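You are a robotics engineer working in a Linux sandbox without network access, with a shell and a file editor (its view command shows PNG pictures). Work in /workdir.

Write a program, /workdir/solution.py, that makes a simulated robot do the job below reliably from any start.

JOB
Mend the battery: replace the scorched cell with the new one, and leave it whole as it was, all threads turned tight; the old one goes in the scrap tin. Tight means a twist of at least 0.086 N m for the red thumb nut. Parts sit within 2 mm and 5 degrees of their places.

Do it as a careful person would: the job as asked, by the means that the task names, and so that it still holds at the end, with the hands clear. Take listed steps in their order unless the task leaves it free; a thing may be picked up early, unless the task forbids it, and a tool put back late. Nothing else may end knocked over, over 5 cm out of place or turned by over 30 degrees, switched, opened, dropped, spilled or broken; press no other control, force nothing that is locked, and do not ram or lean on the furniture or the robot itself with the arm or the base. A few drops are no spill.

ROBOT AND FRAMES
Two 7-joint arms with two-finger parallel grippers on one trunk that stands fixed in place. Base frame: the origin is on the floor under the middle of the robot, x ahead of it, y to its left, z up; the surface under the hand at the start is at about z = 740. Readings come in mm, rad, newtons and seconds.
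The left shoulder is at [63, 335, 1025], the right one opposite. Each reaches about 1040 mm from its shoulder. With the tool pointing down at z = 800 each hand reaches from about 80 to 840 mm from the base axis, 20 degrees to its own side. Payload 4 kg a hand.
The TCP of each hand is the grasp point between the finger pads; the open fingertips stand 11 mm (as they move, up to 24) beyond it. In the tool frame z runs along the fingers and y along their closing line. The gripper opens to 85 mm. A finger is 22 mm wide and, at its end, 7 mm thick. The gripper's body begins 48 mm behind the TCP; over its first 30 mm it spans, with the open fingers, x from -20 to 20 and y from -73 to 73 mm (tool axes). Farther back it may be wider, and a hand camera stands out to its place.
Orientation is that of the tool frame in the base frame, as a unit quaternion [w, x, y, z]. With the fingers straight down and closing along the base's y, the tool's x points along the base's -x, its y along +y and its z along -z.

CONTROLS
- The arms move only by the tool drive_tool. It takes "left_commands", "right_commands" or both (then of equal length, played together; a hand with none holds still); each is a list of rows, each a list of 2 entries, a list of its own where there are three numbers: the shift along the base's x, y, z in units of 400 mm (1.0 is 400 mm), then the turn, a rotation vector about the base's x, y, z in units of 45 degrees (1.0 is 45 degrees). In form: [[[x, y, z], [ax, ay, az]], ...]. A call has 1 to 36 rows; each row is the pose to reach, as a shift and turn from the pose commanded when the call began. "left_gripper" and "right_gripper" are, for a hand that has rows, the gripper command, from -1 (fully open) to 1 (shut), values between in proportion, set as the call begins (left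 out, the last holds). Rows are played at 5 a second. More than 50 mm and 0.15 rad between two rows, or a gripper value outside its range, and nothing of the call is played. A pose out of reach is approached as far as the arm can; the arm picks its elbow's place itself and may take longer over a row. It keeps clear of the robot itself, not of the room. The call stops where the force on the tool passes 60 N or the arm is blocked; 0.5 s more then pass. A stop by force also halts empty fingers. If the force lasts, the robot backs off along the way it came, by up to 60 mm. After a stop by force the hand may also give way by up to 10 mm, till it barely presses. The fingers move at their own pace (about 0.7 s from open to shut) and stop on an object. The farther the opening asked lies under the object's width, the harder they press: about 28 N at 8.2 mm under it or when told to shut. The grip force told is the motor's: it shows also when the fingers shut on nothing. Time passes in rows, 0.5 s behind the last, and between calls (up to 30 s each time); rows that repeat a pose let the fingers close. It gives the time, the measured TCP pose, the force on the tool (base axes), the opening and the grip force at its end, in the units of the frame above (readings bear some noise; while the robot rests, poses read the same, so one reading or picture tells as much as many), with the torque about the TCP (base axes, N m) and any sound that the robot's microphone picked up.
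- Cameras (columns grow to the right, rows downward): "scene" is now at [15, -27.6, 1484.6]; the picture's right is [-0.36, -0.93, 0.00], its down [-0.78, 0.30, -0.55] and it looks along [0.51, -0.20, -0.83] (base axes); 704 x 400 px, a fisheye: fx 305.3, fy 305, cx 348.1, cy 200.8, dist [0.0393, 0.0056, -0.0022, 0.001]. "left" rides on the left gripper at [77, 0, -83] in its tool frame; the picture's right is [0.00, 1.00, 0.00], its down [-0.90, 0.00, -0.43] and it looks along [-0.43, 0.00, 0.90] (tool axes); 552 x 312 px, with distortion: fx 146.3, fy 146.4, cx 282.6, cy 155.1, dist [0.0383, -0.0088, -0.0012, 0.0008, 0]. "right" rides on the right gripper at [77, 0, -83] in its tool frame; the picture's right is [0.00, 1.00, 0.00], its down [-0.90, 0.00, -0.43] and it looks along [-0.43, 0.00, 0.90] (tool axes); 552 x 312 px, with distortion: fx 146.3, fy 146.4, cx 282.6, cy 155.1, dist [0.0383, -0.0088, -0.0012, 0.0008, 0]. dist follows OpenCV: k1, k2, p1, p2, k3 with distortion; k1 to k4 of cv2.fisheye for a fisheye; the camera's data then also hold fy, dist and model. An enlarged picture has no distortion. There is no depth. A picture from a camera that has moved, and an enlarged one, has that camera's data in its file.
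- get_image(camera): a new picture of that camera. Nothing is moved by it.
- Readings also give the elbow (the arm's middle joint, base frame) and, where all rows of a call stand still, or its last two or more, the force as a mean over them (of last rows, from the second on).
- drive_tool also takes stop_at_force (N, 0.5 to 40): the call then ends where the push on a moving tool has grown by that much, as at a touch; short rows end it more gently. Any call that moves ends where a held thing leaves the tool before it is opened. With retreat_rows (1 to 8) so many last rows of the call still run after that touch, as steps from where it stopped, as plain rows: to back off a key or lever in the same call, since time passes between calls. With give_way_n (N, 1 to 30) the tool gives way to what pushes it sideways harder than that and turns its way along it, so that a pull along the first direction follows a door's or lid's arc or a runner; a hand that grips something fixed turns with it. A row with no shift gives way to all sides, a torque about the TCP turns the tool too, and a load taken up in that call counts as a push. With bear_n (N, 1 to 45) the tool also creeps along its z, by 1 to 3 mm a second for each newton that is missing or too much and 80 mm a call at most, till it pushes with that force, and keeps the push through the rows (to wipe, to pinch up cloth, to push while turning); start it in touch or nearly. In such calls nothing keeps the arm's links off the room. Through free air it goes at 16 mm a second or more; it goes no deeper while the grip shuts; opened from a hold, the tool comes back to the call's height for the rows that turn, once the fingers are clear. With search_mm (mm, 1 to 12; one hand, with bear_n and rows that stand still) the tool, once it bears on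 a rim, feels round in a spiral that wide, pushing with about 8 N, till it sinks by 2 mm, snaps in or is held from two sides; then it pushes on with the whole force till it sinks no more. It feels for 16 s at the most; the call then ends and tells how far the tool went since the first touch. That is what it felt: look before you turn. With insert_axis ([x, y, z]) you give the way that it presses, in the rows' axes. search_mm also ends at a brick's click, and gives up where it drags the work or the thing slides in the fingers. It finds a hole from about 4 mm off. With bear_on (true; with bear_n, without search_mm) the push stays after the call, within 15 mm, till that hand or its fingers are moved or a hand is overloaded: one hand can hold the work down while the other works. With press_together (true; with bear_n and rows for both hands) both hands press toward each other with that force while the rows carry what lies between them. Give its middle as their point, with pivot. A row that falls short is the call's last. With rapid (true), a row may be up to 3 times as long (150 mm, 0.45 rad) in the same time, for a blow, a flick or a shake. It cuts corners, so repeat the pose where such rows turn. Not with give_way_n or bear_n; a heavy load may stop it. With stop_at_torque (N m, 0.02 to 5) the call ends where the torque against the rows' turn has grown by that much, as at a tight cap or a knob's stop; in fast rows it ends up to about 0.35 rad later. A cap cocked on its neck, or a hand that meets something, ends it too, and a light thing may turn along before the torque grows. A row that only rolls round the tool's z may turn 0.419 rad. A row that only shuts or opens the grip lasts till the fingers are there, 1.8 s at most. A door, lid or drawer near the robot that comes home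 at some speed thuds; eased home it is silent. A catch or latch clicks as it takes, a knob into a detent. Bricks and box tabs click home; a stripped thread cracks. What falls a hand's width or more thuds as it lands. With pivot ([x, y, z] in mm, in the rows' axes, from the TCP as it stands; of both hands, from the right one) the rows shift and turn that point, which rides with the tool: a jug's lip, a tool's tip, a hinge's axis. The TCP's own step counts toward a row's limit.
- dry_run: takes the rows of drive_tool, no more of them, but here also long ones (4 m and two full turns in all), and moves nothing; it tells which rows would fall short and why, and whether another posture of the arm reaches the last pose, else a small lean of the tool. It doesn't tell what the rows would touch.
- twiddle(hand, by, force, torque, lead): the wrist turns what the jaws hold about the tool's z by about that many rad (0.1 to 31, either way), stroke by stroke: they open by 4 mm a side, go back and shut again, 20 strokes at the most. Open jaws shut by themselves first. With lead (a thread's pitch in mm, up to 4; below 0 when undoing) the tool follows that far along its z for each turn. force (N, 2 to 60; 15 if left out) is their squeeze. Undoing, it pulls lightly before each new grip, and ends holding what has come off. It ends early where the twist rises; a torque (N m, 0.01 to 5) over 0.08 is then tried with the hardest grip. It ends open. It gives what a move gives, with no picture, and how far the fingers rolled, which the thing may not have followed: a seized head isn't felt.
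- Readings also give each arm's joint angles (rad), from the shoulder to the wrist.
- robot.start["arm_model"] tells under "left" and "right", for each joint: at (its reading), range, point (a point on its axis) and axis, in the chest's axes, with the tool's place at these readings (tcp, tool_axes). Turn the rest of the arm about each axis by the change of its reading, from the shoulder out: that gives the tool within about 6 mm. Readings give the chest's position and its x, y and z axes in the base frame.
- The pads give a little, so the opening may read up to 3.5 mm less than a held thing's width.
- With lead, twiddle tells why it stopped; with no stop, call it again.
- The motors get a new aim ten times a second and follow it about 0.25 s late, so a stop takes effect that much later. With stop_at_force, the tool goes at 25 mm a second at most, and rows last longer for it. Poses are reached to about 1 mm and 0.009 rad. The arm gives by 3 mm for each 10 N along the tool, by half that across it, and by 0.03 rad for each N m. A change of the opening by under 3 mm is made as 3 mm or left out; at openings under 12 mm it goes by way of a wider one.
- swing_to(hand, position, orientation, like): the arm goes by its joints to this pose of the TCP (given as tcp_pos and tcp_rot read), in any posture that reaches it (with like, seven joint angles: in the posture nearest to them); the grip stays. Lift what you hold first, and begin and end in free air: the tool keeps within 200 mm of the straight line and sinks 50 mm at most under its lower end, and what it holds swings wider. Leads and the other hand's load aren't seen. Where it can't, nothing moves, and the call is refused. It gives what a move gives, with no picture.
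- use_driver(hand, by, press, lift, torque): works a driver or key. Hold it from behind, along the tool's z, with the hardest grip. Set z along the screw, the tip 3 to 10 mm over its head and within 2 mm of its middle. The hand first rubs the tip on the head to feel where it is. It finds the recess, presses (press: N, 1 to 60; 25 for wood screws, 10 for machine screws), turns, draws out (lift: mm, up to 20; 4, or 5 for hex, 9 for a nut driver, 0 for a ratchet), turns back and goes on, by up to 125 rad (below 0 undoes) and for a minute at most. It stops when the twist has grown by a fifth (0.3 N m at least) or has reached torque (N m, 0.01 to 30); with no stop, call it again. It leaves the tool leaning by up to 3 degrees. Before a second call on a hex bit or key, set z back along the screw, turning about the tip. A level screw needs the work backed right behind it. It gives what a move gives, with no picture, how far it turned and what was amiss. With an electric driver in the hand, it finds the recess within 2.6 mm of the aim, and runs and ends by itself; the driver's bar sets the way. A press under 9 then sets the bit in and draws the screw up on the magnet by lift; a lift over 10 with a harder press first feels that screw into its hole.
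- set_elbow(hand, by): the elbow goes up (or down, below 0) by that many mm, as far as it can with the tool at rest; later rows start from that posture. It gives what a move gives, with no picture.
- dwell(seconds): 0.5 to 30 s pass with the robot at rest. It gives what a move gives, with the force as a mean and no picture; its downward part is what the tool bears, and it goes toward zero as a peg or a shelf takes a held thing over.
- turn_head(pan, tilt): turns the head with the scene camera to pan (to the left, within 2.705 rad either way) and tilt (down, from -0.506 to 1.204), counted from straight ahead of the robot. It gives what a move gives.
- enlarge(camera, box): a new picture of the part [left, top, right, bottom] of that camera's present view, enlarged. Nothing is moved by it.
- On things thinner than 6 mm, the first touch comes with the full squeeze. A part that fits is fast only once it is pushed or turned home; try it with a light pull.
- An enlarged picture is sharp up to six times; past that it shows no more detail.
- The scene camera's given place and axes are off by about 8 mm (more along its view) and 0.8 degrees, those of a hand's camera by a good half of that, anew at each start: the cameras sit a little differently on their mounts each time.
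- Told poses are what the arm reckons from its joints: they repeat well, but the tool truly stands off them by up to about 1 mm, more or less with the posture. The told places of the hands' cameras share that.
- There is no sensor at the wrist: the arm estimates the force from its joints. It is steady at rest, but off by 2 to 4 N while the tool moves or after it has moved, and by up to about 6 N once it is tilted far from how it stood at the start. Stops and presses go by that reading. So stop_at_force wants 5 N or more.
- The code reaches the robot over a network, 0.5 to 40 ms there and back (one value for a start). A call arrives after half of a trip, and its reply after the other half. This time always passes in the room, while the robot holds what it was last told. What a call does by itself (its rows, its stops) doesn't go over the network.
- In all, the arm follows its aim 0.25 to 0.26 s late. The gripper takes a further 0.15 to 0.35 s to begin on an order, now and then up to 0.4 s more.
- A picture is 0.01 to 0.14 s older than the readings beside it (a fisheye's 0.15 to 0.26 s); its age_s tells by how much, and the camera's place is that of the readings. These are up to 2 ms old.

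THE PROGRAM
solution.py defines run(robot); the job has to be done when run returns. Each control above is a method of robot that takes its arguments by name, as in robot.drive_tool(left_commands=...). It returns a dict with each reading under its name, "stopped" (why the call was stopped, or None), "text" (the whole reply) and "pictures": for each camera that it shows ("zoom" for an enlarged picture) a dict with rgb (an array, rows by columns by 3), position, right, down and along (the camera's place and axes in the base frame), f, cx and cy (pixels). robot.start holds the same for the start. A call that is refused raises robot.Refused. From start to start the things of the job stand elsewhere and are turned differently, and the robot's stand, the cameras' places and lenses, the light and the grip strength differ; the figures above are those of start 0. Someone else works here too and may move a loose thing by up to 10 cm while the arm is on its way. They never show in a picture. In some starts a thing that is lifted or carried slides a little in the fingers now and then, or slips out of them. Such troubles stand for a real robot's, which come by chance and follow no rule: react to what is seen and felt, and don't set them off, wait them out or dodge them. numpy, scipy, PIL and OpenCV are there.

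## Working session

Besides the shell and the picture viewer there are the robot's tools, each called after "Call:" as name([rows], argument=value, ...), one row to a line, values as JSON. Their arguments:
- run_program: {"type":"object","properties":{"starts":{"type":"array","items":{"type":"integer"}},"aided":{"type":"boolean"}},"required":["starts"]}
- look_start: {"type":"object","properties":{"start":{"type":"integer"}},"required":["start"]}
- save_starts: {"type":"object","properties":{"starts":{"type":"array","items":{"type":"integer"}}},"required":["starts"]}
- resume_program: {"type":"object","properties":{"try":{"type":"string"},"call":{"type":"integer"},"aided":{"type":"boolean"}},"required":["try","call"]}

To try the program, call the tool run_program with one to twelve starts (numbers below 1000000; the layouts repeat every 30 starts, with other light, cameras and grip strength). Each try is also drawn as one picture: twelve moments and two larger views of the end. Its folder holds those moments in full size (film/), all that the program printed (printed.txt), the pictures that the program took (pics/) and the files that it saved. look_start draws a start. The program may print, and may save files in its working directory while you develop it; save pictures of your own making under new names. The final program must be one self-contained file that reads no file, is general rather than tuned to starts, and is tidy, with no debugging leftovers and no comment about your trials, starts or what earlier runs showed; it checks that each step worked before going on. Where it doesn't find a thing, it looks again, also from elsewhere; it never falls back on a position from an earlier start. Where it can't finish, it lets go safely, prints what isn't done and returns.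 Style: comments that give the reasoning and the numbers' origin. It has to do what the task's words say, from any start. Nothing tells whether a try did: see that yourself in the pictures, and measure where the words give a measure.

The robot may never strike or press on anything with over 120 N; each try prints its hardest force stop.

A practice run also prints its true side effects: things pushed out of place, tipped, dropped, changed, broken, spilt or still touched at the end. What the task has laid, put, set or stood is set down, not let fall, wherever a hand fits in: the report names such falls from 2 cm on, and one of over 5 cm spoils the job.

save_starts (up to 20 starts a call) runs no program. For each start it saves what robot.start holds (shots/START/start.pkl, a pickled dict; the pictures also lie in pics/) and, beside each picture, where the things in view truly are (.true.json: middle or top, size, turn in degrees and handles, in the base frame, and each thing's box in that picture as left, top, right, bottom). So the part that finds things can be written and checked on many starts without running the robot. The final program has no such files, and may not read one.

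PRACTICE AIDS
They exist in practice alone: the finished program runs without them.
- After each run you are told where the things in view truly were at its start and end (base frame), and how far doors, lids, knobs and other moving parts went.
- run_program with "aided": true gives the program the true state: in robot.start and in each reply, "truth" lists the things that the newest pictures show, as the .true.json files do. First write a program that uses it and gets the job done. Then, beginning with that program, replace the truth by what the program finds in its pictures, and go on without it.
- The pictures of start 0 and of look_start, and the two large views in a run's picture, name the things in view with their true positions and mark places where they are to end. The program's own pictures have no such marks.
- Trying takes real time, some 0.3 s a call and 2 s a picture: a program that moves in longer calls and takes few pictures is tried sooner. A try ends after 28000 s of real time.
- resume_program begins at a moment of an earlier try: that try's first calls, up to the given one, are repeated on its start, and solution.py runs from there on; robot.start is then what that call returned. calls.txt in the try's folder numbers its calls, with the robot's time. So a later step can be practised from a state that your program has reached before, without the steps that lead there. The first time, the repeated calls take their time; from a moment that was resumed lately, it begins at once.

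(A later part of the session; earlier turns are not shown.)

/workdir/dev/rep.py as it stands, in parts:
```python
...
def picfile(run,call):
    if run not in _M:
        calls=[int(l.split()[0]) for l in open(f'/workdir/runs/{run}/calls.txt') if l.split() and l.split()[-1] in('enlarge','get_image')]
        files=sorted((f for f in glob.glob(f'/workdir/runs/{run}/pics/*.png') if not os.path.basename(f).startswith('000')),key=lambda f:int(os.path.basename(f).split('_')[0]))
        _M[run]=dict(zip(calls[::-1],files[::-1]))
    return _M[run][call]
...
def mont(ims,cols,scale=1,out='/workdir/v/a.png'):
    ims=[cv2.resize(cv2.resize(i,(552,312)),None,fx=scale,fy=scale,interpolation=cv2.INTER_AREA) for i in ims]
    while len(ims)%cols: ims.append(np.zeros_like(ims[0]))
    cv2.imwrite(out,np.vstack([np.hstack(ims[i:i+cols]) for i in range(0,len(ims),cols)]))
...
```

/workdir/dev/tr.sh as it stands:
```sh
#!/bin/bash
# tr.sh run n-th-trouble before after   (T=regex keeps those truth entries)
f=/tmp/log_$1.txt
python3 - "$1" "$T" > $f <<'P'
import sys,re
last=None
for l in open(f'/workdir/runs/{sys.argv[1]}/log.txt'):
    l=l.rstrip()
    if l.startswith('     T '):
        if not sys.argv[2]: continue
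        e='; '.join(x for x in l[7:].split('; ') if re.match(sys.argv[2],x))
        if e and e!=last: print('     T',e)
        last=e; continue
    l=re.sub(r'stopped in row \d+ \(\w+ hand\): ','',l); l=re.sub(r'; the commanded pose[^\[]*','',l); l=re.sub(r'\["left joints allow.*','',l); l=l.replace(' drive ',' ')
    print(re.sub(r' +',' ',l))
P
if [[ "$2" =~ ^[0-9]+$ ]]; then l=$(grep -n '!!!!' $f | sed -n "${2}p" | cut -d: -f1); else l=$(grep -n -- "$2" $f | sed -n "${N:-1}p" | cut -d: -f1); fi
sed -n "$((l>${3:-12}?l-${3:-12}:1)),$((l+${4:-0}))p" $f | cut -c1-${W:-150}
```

```bash
cd /workdir && T='.' W=250 dev/tr.sh 037_start152 '^ *325 ' 4 0; T='cell' W=120 dev/tr.sh 037_start152 '^ *367 ' 0 34; grep -E '< parking' runs/037_start152/log.txt; cat > /tmp/s.py <<'E'
exec(open('/workdir/dev/rep.py').read())
r='037_start152'
ims=[cv2.imread(picfile(r,c)) for c in (307,332,334)]
import re
c=int(re.findall(r'fit new cell \[(\d+)\]',open(f'/workdir/runs/{r}/log.txt').read())[-2]); ims.append(cv2.imread(picfile(r,c)))
mont(ims,2,1.2)
E
python3 /tmp/s.py
```

```text
 323 565s r 329.9 -580.1 781.1 y-11.7 t0.3 w64.7 F [ 1.4 -1. 1.1] j7 -120 ey -439 g9.0
     T case 412 -409 772 y-102 t0; lid 502 -519 764 y-102 t0; cell 330 -580 759 y168 t11; nut 400 -513 756 y-57 t0; nut 346 -505 756 y-57 t0; tin 409 -619 761 y-75 t0
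 324 566s r 330.1 -580.3 779.5 y-11.7 t0.3 w64.7 F [ 0.5 -1.4 4.6] j7 -121 ey -442 g9.0
     T case 412 -409 772 y-102 t0; lid 502 -519 764 y-102 t0; cell 330 -580 759 y169 t11; nut 400 -513 756 y-57 t0; nut 346 -505 756 y-57 t0; tin 409 -619 761 y-75 t0
 325 568s r 330.0 -580.2 779.5 y-11.6 t0.3 w64.7 F [ 0.7 -0.7 2.4] j7 -121 ey -442 g9.0 STOP force
 367 626s r 331.5 -575.8 779.3 y-11.9 t0.2 w64.7 F [0.6 0.1 3. ] j7 -110 ey -416 g9.0 STOP force
 > check_grasp
 grasp [-0.1 0. 13. ] [ 0.1 -0. -90.1]
 < lower 7.253585361917658
 off [-0.4 0.2 7.3]
     T cell 332 -576 759 y168 t11
 368 627s r 331.5 -575.8 779.3 y-11.9 t0.2 w73.9 F [ 0.7 -0.6 1.5] j7 -110 ey -416
 369 628s r 331.4 -575.4 856.1 y-11.9 t0.2 w73.9 F [ 0.6 -1. 0. ] j7 -120 ey -372
 > find new cell
 370 631s r 331.9 -576.2 856.1 y78.2 t0.2 w40.0 F [-0.4 -1.3 0.9] j7 -46 ey -415
 fit new cell [371] 331.2 -576.5 759.0 y-101.7 t0.0 d [ 0.8 -0.3 0. ] q0.83
 372 633s r 400.9 -589.2 855.8 y78.1 t0.2 w40.0 F [-0.6 -1.8 0.8] j7 -51 ey -420
 fit new cell [371, 373] 331.1 -577.2 760.5 y-101.6 t0.6 d [0.7 0. 1.5] q0.80
 < find 330.9 -577.9 760.5 y-101.6 t0.6
 > pick new cell 330.9 -577.9 760.5 y-101.6 t0.6 331.0 -577.7 779.5 y78.4 t0.6 18.3
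 374 634s r 330.3 -577.6 856.2 y78.7 t0.5 w26.7 F [ 2. -0.3 -0.2] j7 -46 ey -413
 375 638s r 330.8 -578.1 789.1 y78.2 t0.5 w26.7 F [1.7 0.2 2.1] j7 -41 ey -451 g9.0
 376 639s r 331.2 -577.7 779.2 y78.2 t0.9 w26.7 F [ 0.9 -0.5 1.3] j7 -41 ey -456 g9.0
 fit new cell [377] 330.9 -577.8 760.5 y-101.6 t0.6 d [-0.1 -0.1 -0. ] q0.67
 378 641s r 331.1 -577.6 779.1 y78.6 t0.8 w18.0 F [ 0.5 -0.8 -0.1] j7 -41 ey -457
     T cell 332 -576 783 y168 t11
 379 643s r 331.4 -577.5 803.2 y78.6 t0.8 w18.0 F [ 1.7 -1.7 0.1] j7 -43 ey -443
     T cell 331 -576 836 y168 t11
 380 644s r 330.9 -577.6 856.3 y78.6 t0.8 w18.0 F [ 0.7 -0.3 -1.2] j7 -47 ey -413
     T cell 410 -410 835 y-102 t11
 381 648s r 411.8 -410.3 855.7 y168.3 t0.5 w18.0 F [ 1.7 -1.2 -0.1] j7 -1 ey -385
 > find case
     T cell 410 -408 836 y-102 t11
 382 648s r 411.8 -408.6 856.6 y168.2 t0.3 w18.0 F [ 1.5 -1.1 -0.1] j7 -3 ey -382
     T cell 419 -374 765 y-102 t0; cell 410 -408 836 y-102 t11; cell 405 -445 765 y-102 t0
 fit case [383] 411.0 -409.8 750.0 y-101.8 t0.0 d [ 0.5 -0.4 0. ] q0.79
 < find 411.0 -409.8 750.0 y-101.8 t0.0
 > lower 411.0 -409.8 765.0 y-11.8 t0.0
     T cell 419 -374 765 y-102 t0; cell 408 -410 836 y-101 t11; cell 405 -445 765 y-102 t0
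 384 650s r 410.2 -410.4 855.9 y168.9 t0.5 w18.0 F [ 1.4 -0.6 -0.4] j7 -1 ey -384
  < parking 400.0 -512.0 750.0 y-102.1 t0.0
  < parking 346.0 -504.0 750.0 y-114.6 t0.0
  < parking 502.0 -520.0 750.0 y-101.5 t0.0
  < parking 322.0 -378.0 750.0 y-86.5 t0.0
  < parking 330.0 -580.0 759.0 y-101.6 t0.0
  < parking 332.0 -576.0 759.0 y-101.6 t0.0
  < parking 324.0 -578.0 759.0 y-86.6 t0.0
  < parking 332.0 -576.0 759.0 y-101.6 t0.0
```

View /workdir/v/a.png

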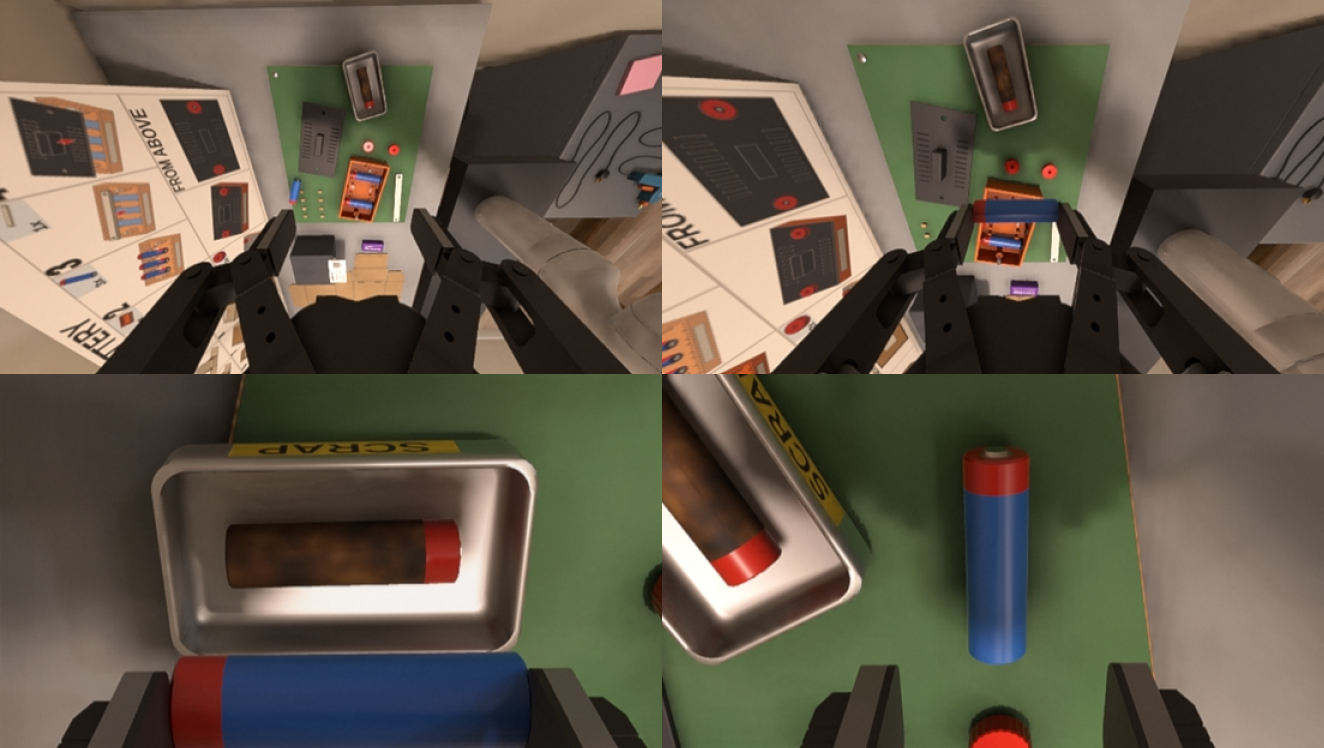

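```bash
cd /workdir && wc -l src/*.py && cat src/a_head.py src/b_see.py
```

```text
  132 src/a_head.py
  274 src/b_see.py
  151 src/c_map.py
  149 src/d_arm.py
  302 src/e_job.py
  456 src/f_steps.py
 1464 total
"""Mend the battery: open the case, swap the scorched cell for the new one, close it tight.

The right hand does the work and its camera does all the seeing; the left hand holds the case
down while the old cell is pulled out. Lengths are in mm, angles in degrees unless said otherwise.
"""
from functools import partial
from itertools import product

import cv2
import numpy as np
from scipy.ndimage import binary_opening
from scipy.optimize import least_squares
from scipy.spatial.transform import Rotation

# Heights in the base frame, from the bench and the sizes of the parts.
TABLE_Z = 740.0
BOARD_Z = 750.0                 # the green kit board is 10 thick
PEG_Z = BOARD_Z + 6             # the wooden pegs on it
FEEDER_Z = TABLE_Z + 76         # the dark label feeder left of the board
CELL_Z = BOARD_Z + 15           # axis of a cell in its slot
BAR_Z = BOARD_Z + 25            # underside of the clamp bar on its posts
RIM_Z = BOARD_Z + 33            # rim of the case, underside of the lid
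LID_TOP_Z = RIM_Z + 4
STUD_Z = BOARD_Z + 44           # tips of the two threaded studs
SAFE_Z = FEEDER_Z + 40          # TCP height at which fingers and any held part pass over everything

STUDS = (-62.0, 62.0)           # along the case, from its middle
SLOTS = (-36.0, 0.0, 36.0)
CELL_LENGTH = 65.0
PITCH = 0.8                     # M5 thread
THREAD = 2200                   # degrees from a tight nut to a free one: 4.9 of thread
ATTEMPTS = 5                    # at each step
UP = np.array([0.0, 0.0, 1.0])


class Trouble(Exception):
    """A step did not work and could not be put right."""


# ---------------------------------------------------------------- geometry

def turned(vector):
    """Rotation matrix of a rotation vector in rad."""
    return Rotation.from_rotvec(vector).as_matrix()


def about(axis, degrees):
    return turned(np.radians(degrees) * np.asarray(axis, float))


def wrap(degrees, period=360):
    return (degrees + period / 2) % period - period / 2


class Pose:
    """A place and a set of axes (the columns), of a part or of the tool."""

    def __init__(self, at, axes):
        self.at = np.array(at, float)
        self.axes = np.array(axes, float)

    @staticmethod
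    def flat(x, y, z, yaw):
        return Pose([x, y, z], about(UP, yaw))

    def __call__(self, points):
        return np.asarray(points, float) @ self.axes.T + self.at

    def __mul__(self, other):
        return Pose(self(other.at), self.axes @ other.axes)

    def inverse(self):
        return Pose(-self.at @ self.axes, self.axes.T)

    def shifted(self, by):
        return Pose(self.at + by, self.axes)

    def raised(self, by):
        return self.shifted(by * UP)

    @property
    def yaw(self):
        """Heading of the y axis less 90 degrees: the tool and a flat part both read plainly."""
        return np.degrees(np.arctan2(-self.axes[0, 1], self.axes[1, 1]))

    @property
    def tilt(self):
        return np.degrees(np.arccos(min(1.0, abs(self.axes[2, 2]))))


HALF_TURN = Pose.flat(0, 0, 0, 180)


def apart(one, other):
    """Distance between two poses, seen from above."""
    return np.linalg.norm((one.at - other.at)[:2])


def hand_down(x, y, z, yaw):
    """Tool pointing straight down. At yaw 0 the camera is on the robot's side, at 90 on the right."""
    return Pose([x, y, z], about(UP, yaw) @ np.diag([-1.0, 1.0, -1.0]))


def box(xs, ys, zs):
    return np.array([[x, y, z] for x in xs for y in ys for z in zs], float)


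def prism(length, width, height, corner=0.0):
    """Points that span an upright body with rounded corners, its foot's middle at the origin."""
    angle = np.radians(np.arange(7.5, 360, 15))
    round_ = np.stack([np.cos(angle), np.sin(angle)], 1)
    ring = np.unique(np.sign(round_) * [length / 2 - corner, width / 2 - corner] + corner * round_, axis=0)
    return np.array([[x, y, z] for x, y in ring for z in (0.0, height)])


def tip_reach(opening):
    """How far the fingertips stand beyond the TCP: 11 when open, 24 when shut (links 57 long)."""
    return np.sqrt(57.15 ** 2 - (opening / 2 - 5) ** 2) - 32.1


def finger_blocks(opening, margin=0.0):
    """Convex blocks (tool frame) that cover each finger: its pad, then the links up to the body."""
    inner, tip, m = opening / 2, tip_reach(opening), margin
    blocks = []
    for side in (-1, 1):
        pad = box((-11 - m, 11 + m), (inner - m, inner + 7 + m), (tip + m, tip - 38))
        links = np.vstack([box((-11 - m, 11 + m), (inner - m, inner + 8 + m), (tip - 16,)),
                           box((-16 - m, 16 + m), (inner - m, inner + 26 + m), (tip - 46,)),
                           box((-20 - m, 20 + m), (inner - m, 66 + opening / 12 + m), (-52,))])
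        blocks += [pad * [1, side, 1], links * [1, side, 1]]
    return blocks


# ---------------------------------------------------------------- seeing

def colours(rgb):
    """Colour classes of pixels. Differences are taken per unit of brightness, so shade does not
    matter; each bound lies between what the parts and their surroundings give in any light."""
    r, g, b = rgb[..., 0], rgb[..., 1], rgb[..., 2]
    total = r + g + b + 30
    green = g - np.maximum(r, b) > 0.015 * total
    blue = (b - r > 0.05 * total) & (g > r) & ~green
    warm = r - g > 0.14 * total
    red = (r - g > 0.25 * total) & (g - b < 0.22 * (r - b))
    grey = ~(green | blue | warm)
    white = grey & (total > 330)
    return dict(green=green, blue=blue, warm=warm, red=red, grey=grey, white=white,
                cell=blue | red, burnt=warm | (grey & (total < 230)), labelled=warm | white)


class Part:
    """A part: the convex body that the camera sees, its colour class, and whether it is lighter
    (shade 1) or darker (-1) than other things of that class. `grip` is the height of the TCP over
    its origin, `width` its width between the fingers, `gap` how much wider they come down, and
    `room` the rectangles it needs to be parked."""

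    def __init__(self, name, points, colour, shade=0, top=0.0, foot=0.0, grip=0.0, width=0.0, gap=13.0, room=()):
        self.name, self.points, self.colour, self.shade = name, points, colour, shade
        self.top, self.foot, self.grip, self.width, self.gap, self.room = top, foot, grip, width, gap, room
        self.size = np.ptp(points, axis=0)
        self.middle = (points.max(0) + points.min(0)) / 2

    def hand(self, pose):
        """The tool's pose for the usual grip: x along the part's x, fingers closing along its y."""
        return pose * Pose([0, 0, self.grip], np.diag([1.0, -1.0, -1.0]))

    def grips(self):
        """Other ways to take it, as turns of the hand and shifts along it; a cell also by its ends."""
        shifts = (0, -6, 6, -14, 14, -22, 22)
        if self in CELLS:
            return [*product((0, 180), shifts), (90, 0), (-90, 0)]
        return [*product(range(-180, 180, 30) if self in NUTS else (0,), shifts if self is BAR else (0,))]

    def levelled(self, pose):
        """How a leaning part will hang once upright fingers have shut on it; the hand has no room to
        lean with it. On a leaning lid the fingertips, 14 from its middle, stay clear of the raised side."""
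        if self in CELLS:       # only its axis can slope, and there the hand follows
            return pose
        hold, higher = 0.7 * self.top, 14 * np.radians(pose.tilt) * (self is LID)
        return Pose.flat(*pose([0, 0, hold]) + (higher - hold) * UP, pose.yaw)


# Origins lie in the middle of the underside; a cell's is its centre, with x toward the red + end.
# The grip heights keep the fingertips (24.3 beyond the TCP) 1.5 to 3.7 over what the part rests on.
ROD = prism(18.4, 18.4, 63.5, 9.2)[:, [2, 0, 1]] - [31.75, 0, 0]        # a cell without its 1.5 long + pole
KNURL = prism(21.7, 21.7, 7.8, 10.85) + [0, 0, 4]       # the nut's disc stands on a 4 high collar
SHANK = np.vstack([prism(3.2, 3.2, 0, 1.6),             # what shines of a stud: its flat tip (the origin)
                   prism(5.1, 5.1, 3.8, 2.55) - [0, 0, 7.3]])       # and the thread down to the lid
BOARD = Part("board", prism(300, 360, 0), "green")
CASE = Part("case", prism(150, 84, 33), "labelled", top=44)      # orange, with a white label
STUD = Part("stud", SHANK, "grey", shade=1)
TIN = Part("scrap tin", prism(100, 60, 0, 8) + 22 * UP, "grey", shade=1, top=22)     # its rim: the walls mirror
LID = Part("lid", prism(150, 84, 4), "grey", shade=-1, top=28, grip=32, width=14, room=[(150, 84)])
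BAR = Part("clamp bar", prism(138, 14, 8), "grey", shade=1, top=8, grip=26, width=14, room=[(138, 14), (24, 42)])
NUTS = [Part(name, KNURL, "warm", top=12, grip=25.8, width=21.5, room=[(30, 48)])
        for name in ("left nut", "right nut")]
NEW_CELL, OLD_CELL = CELLS = [Part(name, ROD, colour, top=9, foot=-9, grip=19, width=18.3, gap=8.5, room=[(95, 42)])
                              for name, colour in (("new cell", "cell"), ("scorched cell", "burnt"))]


class View:
    """An undistorted picture of the hand camera, with the tool's pose at the time."""

    def __init__(self, picture, tool, opening, mount):
        self.rgb = cv2.GaussianBlur(picture["rgb"].astype(np.float32), (0, 0), 0.8)
        self.told = Pose(picture["position"], np.array([picture[k] for k in ("right", "down", "along")]).T)
        self.f, self.centre = picture["f"], np.array([picture["cx"], picture["cy"]])
        self.tool, self.opening = tool, opening
        self.hiding = []            # point sets of bodies that stand in front, such as a held part
        self.remount(mount)

    def remount(self, mount):
        """Correct the camera's told pose by its error on the mount (shift and turn, tool axes)."""
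        axes = self.tool.axes
        self.camera = Pose(self.told.at + axes @ mount[:3], turned(axes @ mount[3:]) @ self.told.axes)

    def project(self, points):
        seen = (points - self.camera.at) @ self.camera.axes
        return seen[..., :2] / np.maximum(seen[..., 2:], 1.0) * self.f + self.centre

    def depth(self, points):
        return (points - self.camera.at) @ self.camera.axes[:, 2]

    def open_part(self, margin):
        """Mask of the pixels that neither the gripper nor a held part covers."""
        mask = np.ones(self.rgb.shape[:2], np.float32)
        body = box((-40, 20 + margin), (-75, 75), (-70, -46 + margin))
        for block in [self.tool(b) for b in finger_blocks(self.opening, margin) + [body]] + self.hiding:
            cv2.fillConvexPoly(mask, cv2.convexHull(self.project(block).round().astype(np.int32)), 0)
        return mask

    def sample(self, image, pixels):
        pixels = pixels.astype(np.float32)
        return cv2.remap(image, pixels[..., 0], pixels[..., 1], cv2.INTER_LINEAR, borderValue=0)

    def along_top(self, cell, start, end):
        """Colours on a strip along the top of a cell, between two places on its axis."""
        strip = box(np.linspace(start, end, 12), (-4, -2, 0, 2, 4), (8,))
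        return self.sample(self.rgb, self.project(cell(strip))[None])[0]

    def red_end_first(self, cell):
        """The cell's pose, turned so that x points to its red cap, the last 10 of the + end."""
        back, front = (self.along_top(cell, end - 3, end + 3) for end in (-27.5, 27.5))
        redness = [np.median((rgb[:, 0] - rgb[:, 1]) / (rgb.sum(1) + 30)) for rgb in (back, front)]
        return cell if redness[1] > redness[0] else cell * HALF_TURN


def outline(view, points):
    """Points on the outline of a convex body, about 120 in all, with their outward directions."""
    pixels = view.project(points)
    order = cv2.convexHull(pixels.astype(np.float32), returnPoints=False)[:, 0]
    ahead = np.roll(order, -1)
    sides = pixels[ahead] - pixels[order]
    lengths = np.linalg.norm(sides, axis=1)
    ends = np.cumsum(lengths)
    way = (np.arange(120) + 0.5) / 120 * ends[-1]
    side = np.searchsorted(ends, way)
    back = ((ends[side] - way) / lengths[side])[:, None]
    on_body = points[ahead[side]] * (1 - back) + points[order[side]] * back
    normals = sides[side][:, ::-1] * [1, -1] / lengths[side][:, None]
    normals *= np.sign(np.sum(normals * (view.project(on_body) - pixels.mean(0)), axis=1))[:, None]
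    return on_body, normals


def find_edges(view, part, pose, span, margin):
    """Look across the part's expected outline, `span` to either side, for the steepest step from
    its colour to another. Gives the outline points that have one (part frame), their outward
    directions, the pixels found, and how many outline points were in plain view."""
    points, normals = outline(view, pose(part.points))
    pixels = view.project(points)
    half = int(np.clip(span * view.f / np.median(view.depth(points)), 2, 60)) + 3
    steps = np.arange(-half, half + 1)
    lines = pixels[:, None] + steps[None, :, None] * normals[:, None]
    rgb = view.sample(view.rgb, lines)
    free = view.sample(view.open_part(margin), lines) > 0.99
    inside = colours(rgb)[part.colour]
    light = np.log(rgb.sum(2) + 30)
    shaded = part.shade * (light[:, :-4] - light[:, 4:]) > 0.15       # the lid against the table in shadow
    stays = inside & np.roll(inside, -2, 1) if part in NUTS else inside     # their bright red bleeds outward
    leaves = inside[:, :-4] & (~stays[:, 4:] | shaded)
    slope = np.linalg.norm(rgb[:, 2:] - rgb[:, :-2], axis=2)[:, 1:-1]
    plain = free[:, :-4] & free[:, 4:]
    peak = (slope >= np.roll(slope, 1, 1)) & (slope >= np.roll(slope, -1, 1))
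    score = (slope * (peak & plain & leaves))[:, 1:-1]
    best = score.argmax(1) + 1
    row = np.arange(len(points))
    left, top, right = slope[row, best - 1], slope[row, best], slope[row, best + 1]
    offset = steps[best + 2] + (left - right) / np.minimum(2 * (left - 2 * top + right), -1e-6)
    visible = plain[:, half - 2]
    found = visible & (score.max(1) > 6)        # grain alone gives steps of 2 to 4 grey levels
    return (pose.inverse()(points[found]), normals[found],
            (pixels + offset[:, None] * normals)[found], visible.sum())


def misfit(view, pose, edges):
    """Distances in mm between the posed outline and the edges found."""
    local, normals, pixels, _ = edges
    points = pose(local)
    return np.sum((view.project(points) - pixels) * normals, axis=1) * view.depth(points) / view.f


def nudged(pose, step):
    return pose * Pose(step[:3], turned(np.radians(step[3:])))


# How far a pose may stray from its first guess: along and about the part's x, y, z (0: not at all).
FLAT = (30, 30, 0, 0, 0, 30)
LYING = (30, 30, 10, 0, 10, 30)
FALLEN = (30, 30, 10, 10, 10, 30)
SLID = (0, 1, 10, 0, 0, 0)
GRIPPED = (10, 1, 10, 0, 10, 1)     # flat pads leave it free to slide and swing between them


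def matches(part, pose, view, play=0.0):
    """The points of the part's outline (part frame) that lie on an edge, and how many are in view."""
    edges = find_edges(view, part, pose, 1.2 + play, 1.5)
    return edges[0][np.abs(misfit(view, pose, edges)) < 0.4 + play + 0.7 * view.depth(pose.at) / view.f], edges[3]


def agreement(part, pose, views, play=0.0):
    """The share of the part's visible outline that lies on an edge in the views."""
    found = [matches(part, pose, view, play) for view in views]
    return sum(len(hits) for hits, _ in found) / max(sum(count for _, count in found), 30 * len(views))


def is_there(part, pose, view):
    """Chance edges agree with an outline too. So the board must not show through the part, and an
    end of it has to be where the pose has it: its sides alone agree all along its length."""
    inner = view.project(pose(part.middle + (part.points - part.middle) * np.linspace(0.2, 0.8, 4)[:, None, None]))
    seen = view.sample(view.open_part(1.5), inner) > 0.99
    if np.sum(colours(view.sample(view.rgb, inner))["green"] & seen) > 0.1 * seen.sum():
        return False
    return part in NUTS or np.sum(np.abs(matches(part, pose, view)[0][:, 0]) > part.size[0] / 2 - 2.5) >= 4


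def settle(part, guess, views, slack, span):
    """Move a pose until the part's outline lies on the edges in the views, looking for them first
    within `span` and then ever closer. Gives the pose and its agreement."""
    slack = np.array(slack, float) * [1, 1, 1, 1, 1, part not in (STUD, *NUTS)]     # a round one shows no turn
    free = slack > 0
    step = np.zeros(6)
    for width in [span, span] + [w for w in (5.0, 2.5, 1.2) if w < span] + [1.2]:
        edges = [find_edges(v, part, nudged(guess, step), width, 1.5) for v in views]

        def residuals(values):
            step[free] = values
            pose = nudged(guess, step)
            # The guess weighs as much as one edge point that is good to 0.5 mm.
            return np.concatenate([misfit(v, pose, e) for v, e in zip(views, edges)]
                                  + [0.5 * values / slack[free]])

        step[free] = least_squares(residuals, step[free], loss="cauchy", f_scale=width / 4, max_nfev=12).x
    pose = nudged(guess, step)
    return pose, agreement(part, pose, views)


def best(fits):
    return max(fits, key=lambda found: found[1])


def fit(part, guess, views, slack, span):
    """A part's pose near a guess, and its agreement. A wide look may catch a stronger edge nearby,
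    such as the label's, so a poor fit is tried again with a narrower one."""
    found = settle(part, guess, views, slack, span)
    return best([found, fit(part, guess, views, slack, span / 2)]) if found[1] < 0.7 and span > 2.5 else found


def fit_fallen(part, guess, views):
    """A fallen part may lie on the board, the tin, the case or its studs, and the lid may lean
    on them; the fit is begun at each such height along the first line of sight."""
    sight = guess.at - views[0].camera.at
    starts = [Pose(guess.at + sight / sight[2] * (BOARD_Z + height - part.foot - guess.at[2]),
                   about(UP, guess.yaw) @ about([1, 0, 0], lean))
              for height in (0, 15, 30, 45) for lean in ((0, -25, 25) if part is LID else (0,))]
    return best(settle(part, start, views, LYING if part in CELLS else FALLEN, 14) for start in [guess] + starts)


def fit_mount(views, lid):
    """The camera's error on its mount, from views of the closed case taken with the hand turned,
    shifted and raised: only the true mount lets one lid and its two nuts explain them all."""
    def bodies(values):
        pose = nudged(lid, [values[6], values[7], 0, 0, 0, values[8]])
        return [(LID, pose)] + [(NUTS[i], pose * Pose.flat(*values[9 + 2 * i:11 + 2 * i] + [stud, 0], 4, 0))
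                                for i, stud in enumerate(STUDS)]

    def mount(values):
        return np.r_[values[:3], np.radians(values[3:6])]

    def errors(values):
        for view in views:
            view.remount(mount(values))
        return np.concatenate([misfit(view, pose, e) * (1 if part is LID else 0.5)
                               for view, found in zip(views, edges) for (part, pose), e in zip(bodies(values), found)])

    def residuals(values):
        # Cauchy's loss for the edges alone; the mount is told to be off by some 5 mm and 0.5 degrees.
        error, scale = errors(values), width / 4
        return np.r_[np.sign(error) * scale * np.sqrt(np.log1p((error / scale) ** 2)),
                     values * 0.5 / ([5] * 3 + [0.5] * 3 + [30] * 3 + [1] * 4)]

    values = np.zeros(13)
    for width in (14.0, 9.0, 5.0, 2.5, 1.2):
        edges = [[find_edges(v, part, pose, width, 1 + width / 2) for part, pose in bodies(values)] for v in views]
        values = least_squares(residuals, values, max_nfev=15).x
        error = np.median(np.abs(errors(values)))
    return mount(values), bodies(values)[0][1], error
```

```bash
cd /workdir && cat src/c_map.py src/d_arm.py
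```

```text
# ---------------------------------------------------------------- the bench from above

CELL_MM = 2.0       # grid of the maps; it spans all that the right hand reaches on its side
GRID = np.stack(np.meshgrid(np.arange(160, 820, CELL_MM), np.arange(-820, -140, CELL_MM), indexing="ij"), -1)


def from_above(views, z):
    """Colours on GRID at height z, each from the view that looks down on it most steeply,
    and the mask of what was seen at all."""
    points = np.dstack([GRID, np.full(GRID.shape[:2], z)])
    rgb = np.zeros(points.shape, np.float32)
    nearest = np.full(GRID.shape[:2], np.inf)
    for view in views:
        pixels = view.project(points)
        away = np.linalg.norm(GRID - view.camera.at[:2], axis=2)
        take = (view.sample(view.open_part(5), pixels) > 0.99) & (away < nearest)
        rgb[take], nearest[take] = view.sample(view.rgb, pixels)[take], away[take]
    return rgb, np.isfinite(nearest)


def greenness(rgb):
    return (rgb[..., 1] - np.maximum(rgb[..., 0], rgb[..., 2])) / (rgb.sum(-1) + 30)


def outside_by(points, pose, size):
    """Distance of points (x, y) from a rectangle of that size round the pose; 0 inside."""
    local = (points - pose.at[:2]) @ about(UP, pose.yaw)[:2, :2]
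    return np.linalg.norm(np.maximum(np.abs(local) - np.asarray(size[:2]) / 2, 0), axis=-1)


def stamp(size, yaw, reach):
    """The same distance on a small grid, for use as a filter kernel."""
    steps = CELL_MM * np.arange(-int(reach / CELL_MM), int(reach / CELL_MM) + 1)
    return outside_by(np.stack(np.meshgrid(steps, steps, indexing="ij"), -1), Pose.flat(0, 0, 0, yaw), size)


def hand_points(opening):
    """Points all over the fingers, the gripper's body and what is mounted on it (tool frame)."""
    blocks = finger_blocks(opening) + [box((-45, 45), (-45, 45), (-78, -200)),      # body
                                       box((-75, 104), (-22, 22), (-62, -115)),     # camera and its opposite
                                       box((0, 90), (-47, 47), (-130, -200))]       # wrist housing
    share = np.linspace(0, 1, 9)[:, None, None, None]
    return np.vstack([(b[:, None] * share + b[None] * (1 - share)).reshape(-1, 3) for b in blocks])


def headroom(heights, tool, opening):
    """How far the hand's lowest point stands over the height map; below 0 it would hit."""
    points = tool(hand_points(opening))
    index = np.round((points[:, :2] - GRID[0, 0]) / CELL_MM).astype(int)
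    index = np.clip(index, 0, np.array(heights.shape) - 1)
    return np.min(points[:, 2] - heights[index[:, 0], index[:, 1]])


class Bench:
    """What a survey shows: the green board, its bare patches, and where a part may be."""

    def __init__(self, views):
        self.views = views
        rgb, seen = from_above(views, BOARD_Z)
        green = colours(rgb)["green"] & seen
        _, labels, stats, _ = cv2.connectedComponentsWithStats(green.astype(np.uint8))
        green = np.isin(labels, 1 + np.flatnonzero(stats[1:, cv2.CC_STAT_AREA] > 600))
        if green.sum() * CELL_MM ** 2 < 0.3 * np.prod(BOARD.size[:2]):
            raise Trouble("the green board is not in view")
        (x, y), _, yaw = cv2.minAreaRect(GRID[green].astype(np.float32))
        self.board, _ = fit(BOARD, Pose.flat(x, y, BOARD_Z, wrap(yaw, 90)), views, FLAT, 12)
        self.beyond = outside_by(GRID, self.board, BOARD.size)
        # A peg is only three pixels wide and leaves them greenish, so bare means plainly green.
        self.bare = np.zeros_like(green)
        for view in views:
            hue = greenness(from_above([view], BOARD_Z)[0])
            self.bare |= hue > 0.45 * np.median(greenness(rgb)[green])
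        # Round the board, light grey is bare table. The feeder begins at the dark face on the left.
        rgb, seen = from_above(views, TABLE_Z)
        light = rgb.sum(2)
        self.table = np.median(light[seen & (self.beyond > 4) & (self.beyond < 30)])
        self.bare |= seen & (self.beyond > 0) & colours(rgb)["grey"] & (light > 0.6 * self.table)
        dark = seen & (self.past(GRID, 1, 1) > 6) & (light < 0.42 * self.table) & (GRID[..., 0] > x - 20)
        dark = cv2.morphologyEx(dark.astype(np.uint8), cv2.MORPH_OPEN, np.ones((9, 9)))
        self.feeder = np.maximum.accumulate(cv2.dilate(dark, np.ones((9, 3))), axis=1) > 0

    def past(self, points, axis, side):
        """How far points lie past one edge of the board: (0, 1) is the far one, (1, 1) the left."""
        return side * (points[..., :2] - self.board.at[:2]) @ self.board.axes[:2, axis] - BOARD.size[axis] / 2

    def on_board(self, pose):
        return outside_by(pose.at[:2], self.board, BOARD.size) == 0

    def heights(self, things, lying=None):
        """Height map with the known things on it. The wall is at least 40 right of the board. The
        leaflet leans back by 36 degrees from a foot at least 40 behind the board, and behind any
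        part that is there (`lying`: its points)."""
        foot = 40 if lying is None else max(40, self.past(lying, 0, 1).max() + 4)
        heights = TABLE_Z + np.maximum(self.past(GRID, 0, 1) - foot, 0) / np.tan(np.radians(36))
        heights[self.beyond < 1] = BOARD_Z
        heights[self.feeder] = np.maximum(heights[self.feeder], FEEDER_Z)
        heights[GRID[..., 1] < self.board(BOARD.points)[:, 1].min() - 40] = 2000
        for part, pose in things.items():
            under = outside_by(GRID, pose, part.size) < 2
            heights[under] = np.maximum(heights[under], pose.at[2] + part.top)
        return heights

    def search(self, part, z, taken):
        """Likely poses of a part whose origin is at height z, best first: its outline is to be
        filled with its colour and a band round it free of it."""
        rgb, seen = from_above(self.views, z + part.middle[2])
        classes = colours(rgb)
        match = classes["red" if part in NUTS else "white" if part is BAR else part.colour].astype(float)
        if part in (LID, TIN, BAR):     # all grey like the table; there the lid is darker, the others do not show
            on_table = 0.2 + 0.7 * (rgb.sum(2) < 0.6 * self.table) if part is LID else 0.5
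            match = np.where(self.beyond > 0, on_table, 1.0 if part is TIN else match) * ~classes["green"]
        match = np.where(seen, match, 0.3).astype(np.float32)
        yaws = [0] if part in NUTS else np.arange(-180, 0, 5)
        scores = []
        for yaw in yaws:
            away = stamp(part.size - 4, yaw, np.hypot(*part.size[:2]) / 2 + 14)
            body, band = away == 0, (away > 4) & (away < 12)
            scores.append(cv2.filter2D(match, -1, body / body.sum() - band / band.sum()))
        score, which = np.max(scores, 0), np.argmax(scores, 0)
        score[(score < 0.25) | (self.beyond > 110)] = 0
        score[self.past(GRID, 0, 1) > 30] *= 0.6        # the leaflet there has drawings of all the parts
        for other, pose in taken.items():
            score[outside_by(GRID, pose, other.size) < 4] = 0
        poses = []
        while score.max() > 0 and len(poses) < 4:
            spot = np.unravel_index(score.argmax(), score.shape)
            poses.append(Pose.flat(*GRID[spot], z, yaws[which[spot]]))
            score[outside_by(GRID, poses[-1], part.size) < 8] = 0
        return poses

    def free_spots(self, part, things, near):
        """For each way round, the best bare place on the board for a part, with its score: how
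        clear it is of the rest (up to 12), less a little for the way from `near`."""
        edge = (outside_by(GRID, self.board, BOARD.size - 12) > 0) & (self.beyond < 10)     # is no obstacle
        room = CELL_MM * cv2.distanceTransform((self.bare | edge).astype(np.uint8), cv2.DIST_L2, 5)
        inside = -np.max([self.past(GRID, axis, side) for axis in (0, 1) for side in (-1, 1)], 0)
        # The lid may overhang, with its middle 15 inside the edge at least.
        room = np.minimum(room, np.minimum(inside + 27, 9 + inside / 6) if part is LID else inside)
        for other, pose in things.items():
            # The case creeps while its nuts are turned, and the fingers need room beside a cell.
            # To come near these counts three times as much as to lie on pegs.
            room = np.minimum(room, 3 * (outside_by(GRID, pose, other.size) - {CASE: 12, NEW_CELL: 16}.get(other, 5)))
        room = np.minimum(room, 12).astype(np.float32)
        spots = []
        for yaw in near.yaw + np.arange(-90, 90, 15):
            body = np.any([stamp(size, yaw, 88) == 0 for size in part.room], 0)
            score = cv2.erode(room, body.astype(np.uint8)) - 0.02 * np.linalg.norm(GRID - near.at[:2], axis=2)
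            spot = np.unravel_index(score.argmax(), score.shape)
            spots += [(score[spot], Pose.flat(*GRID[spot], BOARD_Z - part.foot, yaw + flip)) for flip in (0, 180)]
        return spots

# ---------------------------------------------------------------- moving and looking

SHOULDERS = dict(left=np.array([63, 335, 1025]), right=np.array([63, -335, 1025]))


def bearing(pose):
    """Heading of a place from the right shoulder."""
    x, y, _ = pose.at - SHOULDERS["right"]
    return np.degrees(np.arctan2(y, x))


def spare_reach(side, tool):
    """The wrist is 310 behind the TCP, and stays between 245 and 730 from the shoulder."""
    away = np.linalg.norm(tool([0, 0, -310]) - SHOULDERS[side])
    return min(730 - away, away - 245)


def wind(tool):
    """How far the right wrist is wound from the middle of its range (about 175 either way)."""
    return wrap(tool.yaw - bearing(tool) - 154)


def wound(pose, z, degrees):
    """The tool straight down over a place, with the wrist wound that far."""
    return hand_down(*pose.at[:2], z, bearing(pose) + 154 + degrees)


class Arm:
    """One arm: its latest readings, and moves to poses in the base frame."""

    def __init__(self, robot, side):
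        self.robot, self.side = robot, side
        self.holds = None           # width of what is carried
        self.note(robot.start)

    def note(self, reply):
        def reading(name):
            return reply[self.side + "_" + name]

        self.pose = Pose(reading("tcp_pos"), Rotation.from_quat(np.roll(reading("tcp_rot"), -1)).as_matrix())
        self.opening, self.joints, self.elbow = reading("grip_width"), reading("joint angles"), reading("elbow")
        self.force, self.stopped = np.linalg.norm(reading("wrist_force")), reply.get("stopped") or ""
        if self.holds and self.opening < self.holds - 5:
            self.holds = None
            raise Trouble("it slipped out of the fingers")

    def call(self, control, **arguments):
        self.note(getattr(self.robot, control)(hand=self.side, **arguments))

    def play(self, rows, opening=None, **options):
        """Rows of (shift, rotation vector in rad). The last is repeated, for the arm to settle."""
        options[self.side + "_commands"] = [[(shift / 400).tolist(), (turn / (np.pi / 4)).tolist()]
                                            for shift, turn in rows + rows[-1:]]
        if opening is not None:
            options[self.side + "_gripper"] = float(np.clip(1 - 2 * opening / 85, -1, 1))
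        self.note(self.robot.drive_tool(**options))

    def fingers(self, opening):
        self.holds = None
        self.play([(np.zeros(3), np.zeros(3))], opening)

    def roll(self, degrees, rise=0.0):
        """Turn about the vertical. Faster than 0.2 rad a row, the arm would swing its elbow."""
        shares = np.linspace(0, 1, int(abs(np.radians(degrees)) / 0.2) + 2)[1:]
        self.play([(share * rise * UP, share * np.radians(degrees) * UP) for share in shares])

    def turn_to(self, goal):
        """The turn about the vertical that leads to a pose; the right wrist goes the way it can."""
        if self.side == "left":
            return wrap(goal.yaw - self.pose.yaw)
        joint = np.degrees(self.joints[6])
        now = joint + wrap(wind(self.pose) - joint)
        return wind(goal) - now + bearing(goal) - bearing(self.pose)

    def way(self, goal, stride=35.0):
        """Poses on the straight way to a goal, at most `stride` and 0.14 rad apart."""
        shift, turn = goal.at - self.pose.at, self.turn_to(goal)
        lean = Rotation.from_matrix(about(UP, -turn) @ goal.axes @ self.pose.axes.T).as_rotvec()
        count = int(max(np.linalg.norm(shift) / stride, (abs(np.radians(turn)) + np.linalg.norm(lean)) / 0.14)) + 1
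        return [Pose(self.pose.at + share * shift, about(UP, share * turn) @ turned(share * lean) @ self.pose.axes)
                for share in np.linspace(0, 1, count + 1)[1:]]

    def move(self, goal, opening=None, stride=35.0, **options):
        """Go straight to a pose, in calls of 21 rows, which keeps each call's turn under a half."""
        start, poses = self.pose, self.way(goal, stride)
        while poses:
            batch, poses = poses[:21], poses[21:]
            self.play([(pose.at - start.at, Rotation.from_matrix(pose.axes @ start.axes.T).as_rotvec())
                       for pose in batch], opening, **options)
            start = batch[-1]
            if self.stopped:
                return

    def swing(self, goal, like):
        """Go by the joints, which may change the arm's posture."""
        self.call("swing_to", position=goal.at.tolist(), like=list(like),
                  orientation=np.roll(Rotation.from_matrix(goal.axes).as_quat(), 1).tolist())

    def go(self, goal, opening=None):
        """A move through free air, which has to arrive. If it is held up, the hand goes back."""
        start = self.pose
        for _ in range(2):
            self.move(goal, opening)
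            if np.linalg.norm(goal.at - self.pose.at) < 5 and abs(wrap(goal.yaw - self.pose.yaw)) < 5:
                return
            if self.stopped or self.force > 12:     # twice what the estimate may be off
                break
        reason = self.stopped or "it is held up or out of reach"
        self.move(start)
        raise Trouble(f"the {self.side} hand did not arrive: {reason}")

    def feel(self, goal, stride=2.0, guard=9.0, way=-UP):
        """A slow move that ends at a touch; True if nothing was in the way. The force is only
        estimated, so a stop counts when the next try gets no farther."""
        for _ in range(6):
            before = self.pose.at
            self.move(goal, stride=stride, stop_at_force=guard)
            short = (goal.at - self.pose.at) @ way
            if not self.stopped:
                if short > 2:       # the arm is soft and gave before the force was reached: unload it
                    self.move(self.pose.shifted(-short * way))
                return short <= 2
            if np.linalg.norm(self.pose.at - before) < 1:
                break
        return False


class Eye:
    """The right hand's camera."""

    def __init__(self, robot, arm):
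        self.robot, self.arm = robot, arm
        self.mount = np.zeros(6)
        self.lens = View(robot.get_image(camera="right")["pictures"]["right"], arm.pose, arm.opening, self.mount)
        self.in_tool = arm.pose.inverse() * self.lens.told

    def look(self, points=None, margin=0.0):
        """An enlarged picture of some points and a margin round them, or of all there is to see."""
        size = np.array(self.lens.rgb.shape[1::-1])
        low, high = np.zeros(2), size
        if points is not None:
            self.lens.camera = self.arm.pose * self.in_tool
            pixels = self.lens.project(points)
            pad = 6 + margin * self.lens.f / np.median(self.lens.depth(points))
            low = np.clip(pixels.min(0) - pad, 0, size - 52)        # 52 rows are enlarged six times
            high = np.clip(pixels.max(0) + pad, low + 52, size)
        picture = self.robot.enlarge(camera="right", box=[int(edge) for edge in (*low, *high)])["pictures"]["zoom"]
        return View(picture, self.arm.pose, self.arm.opening, self.mount)
```

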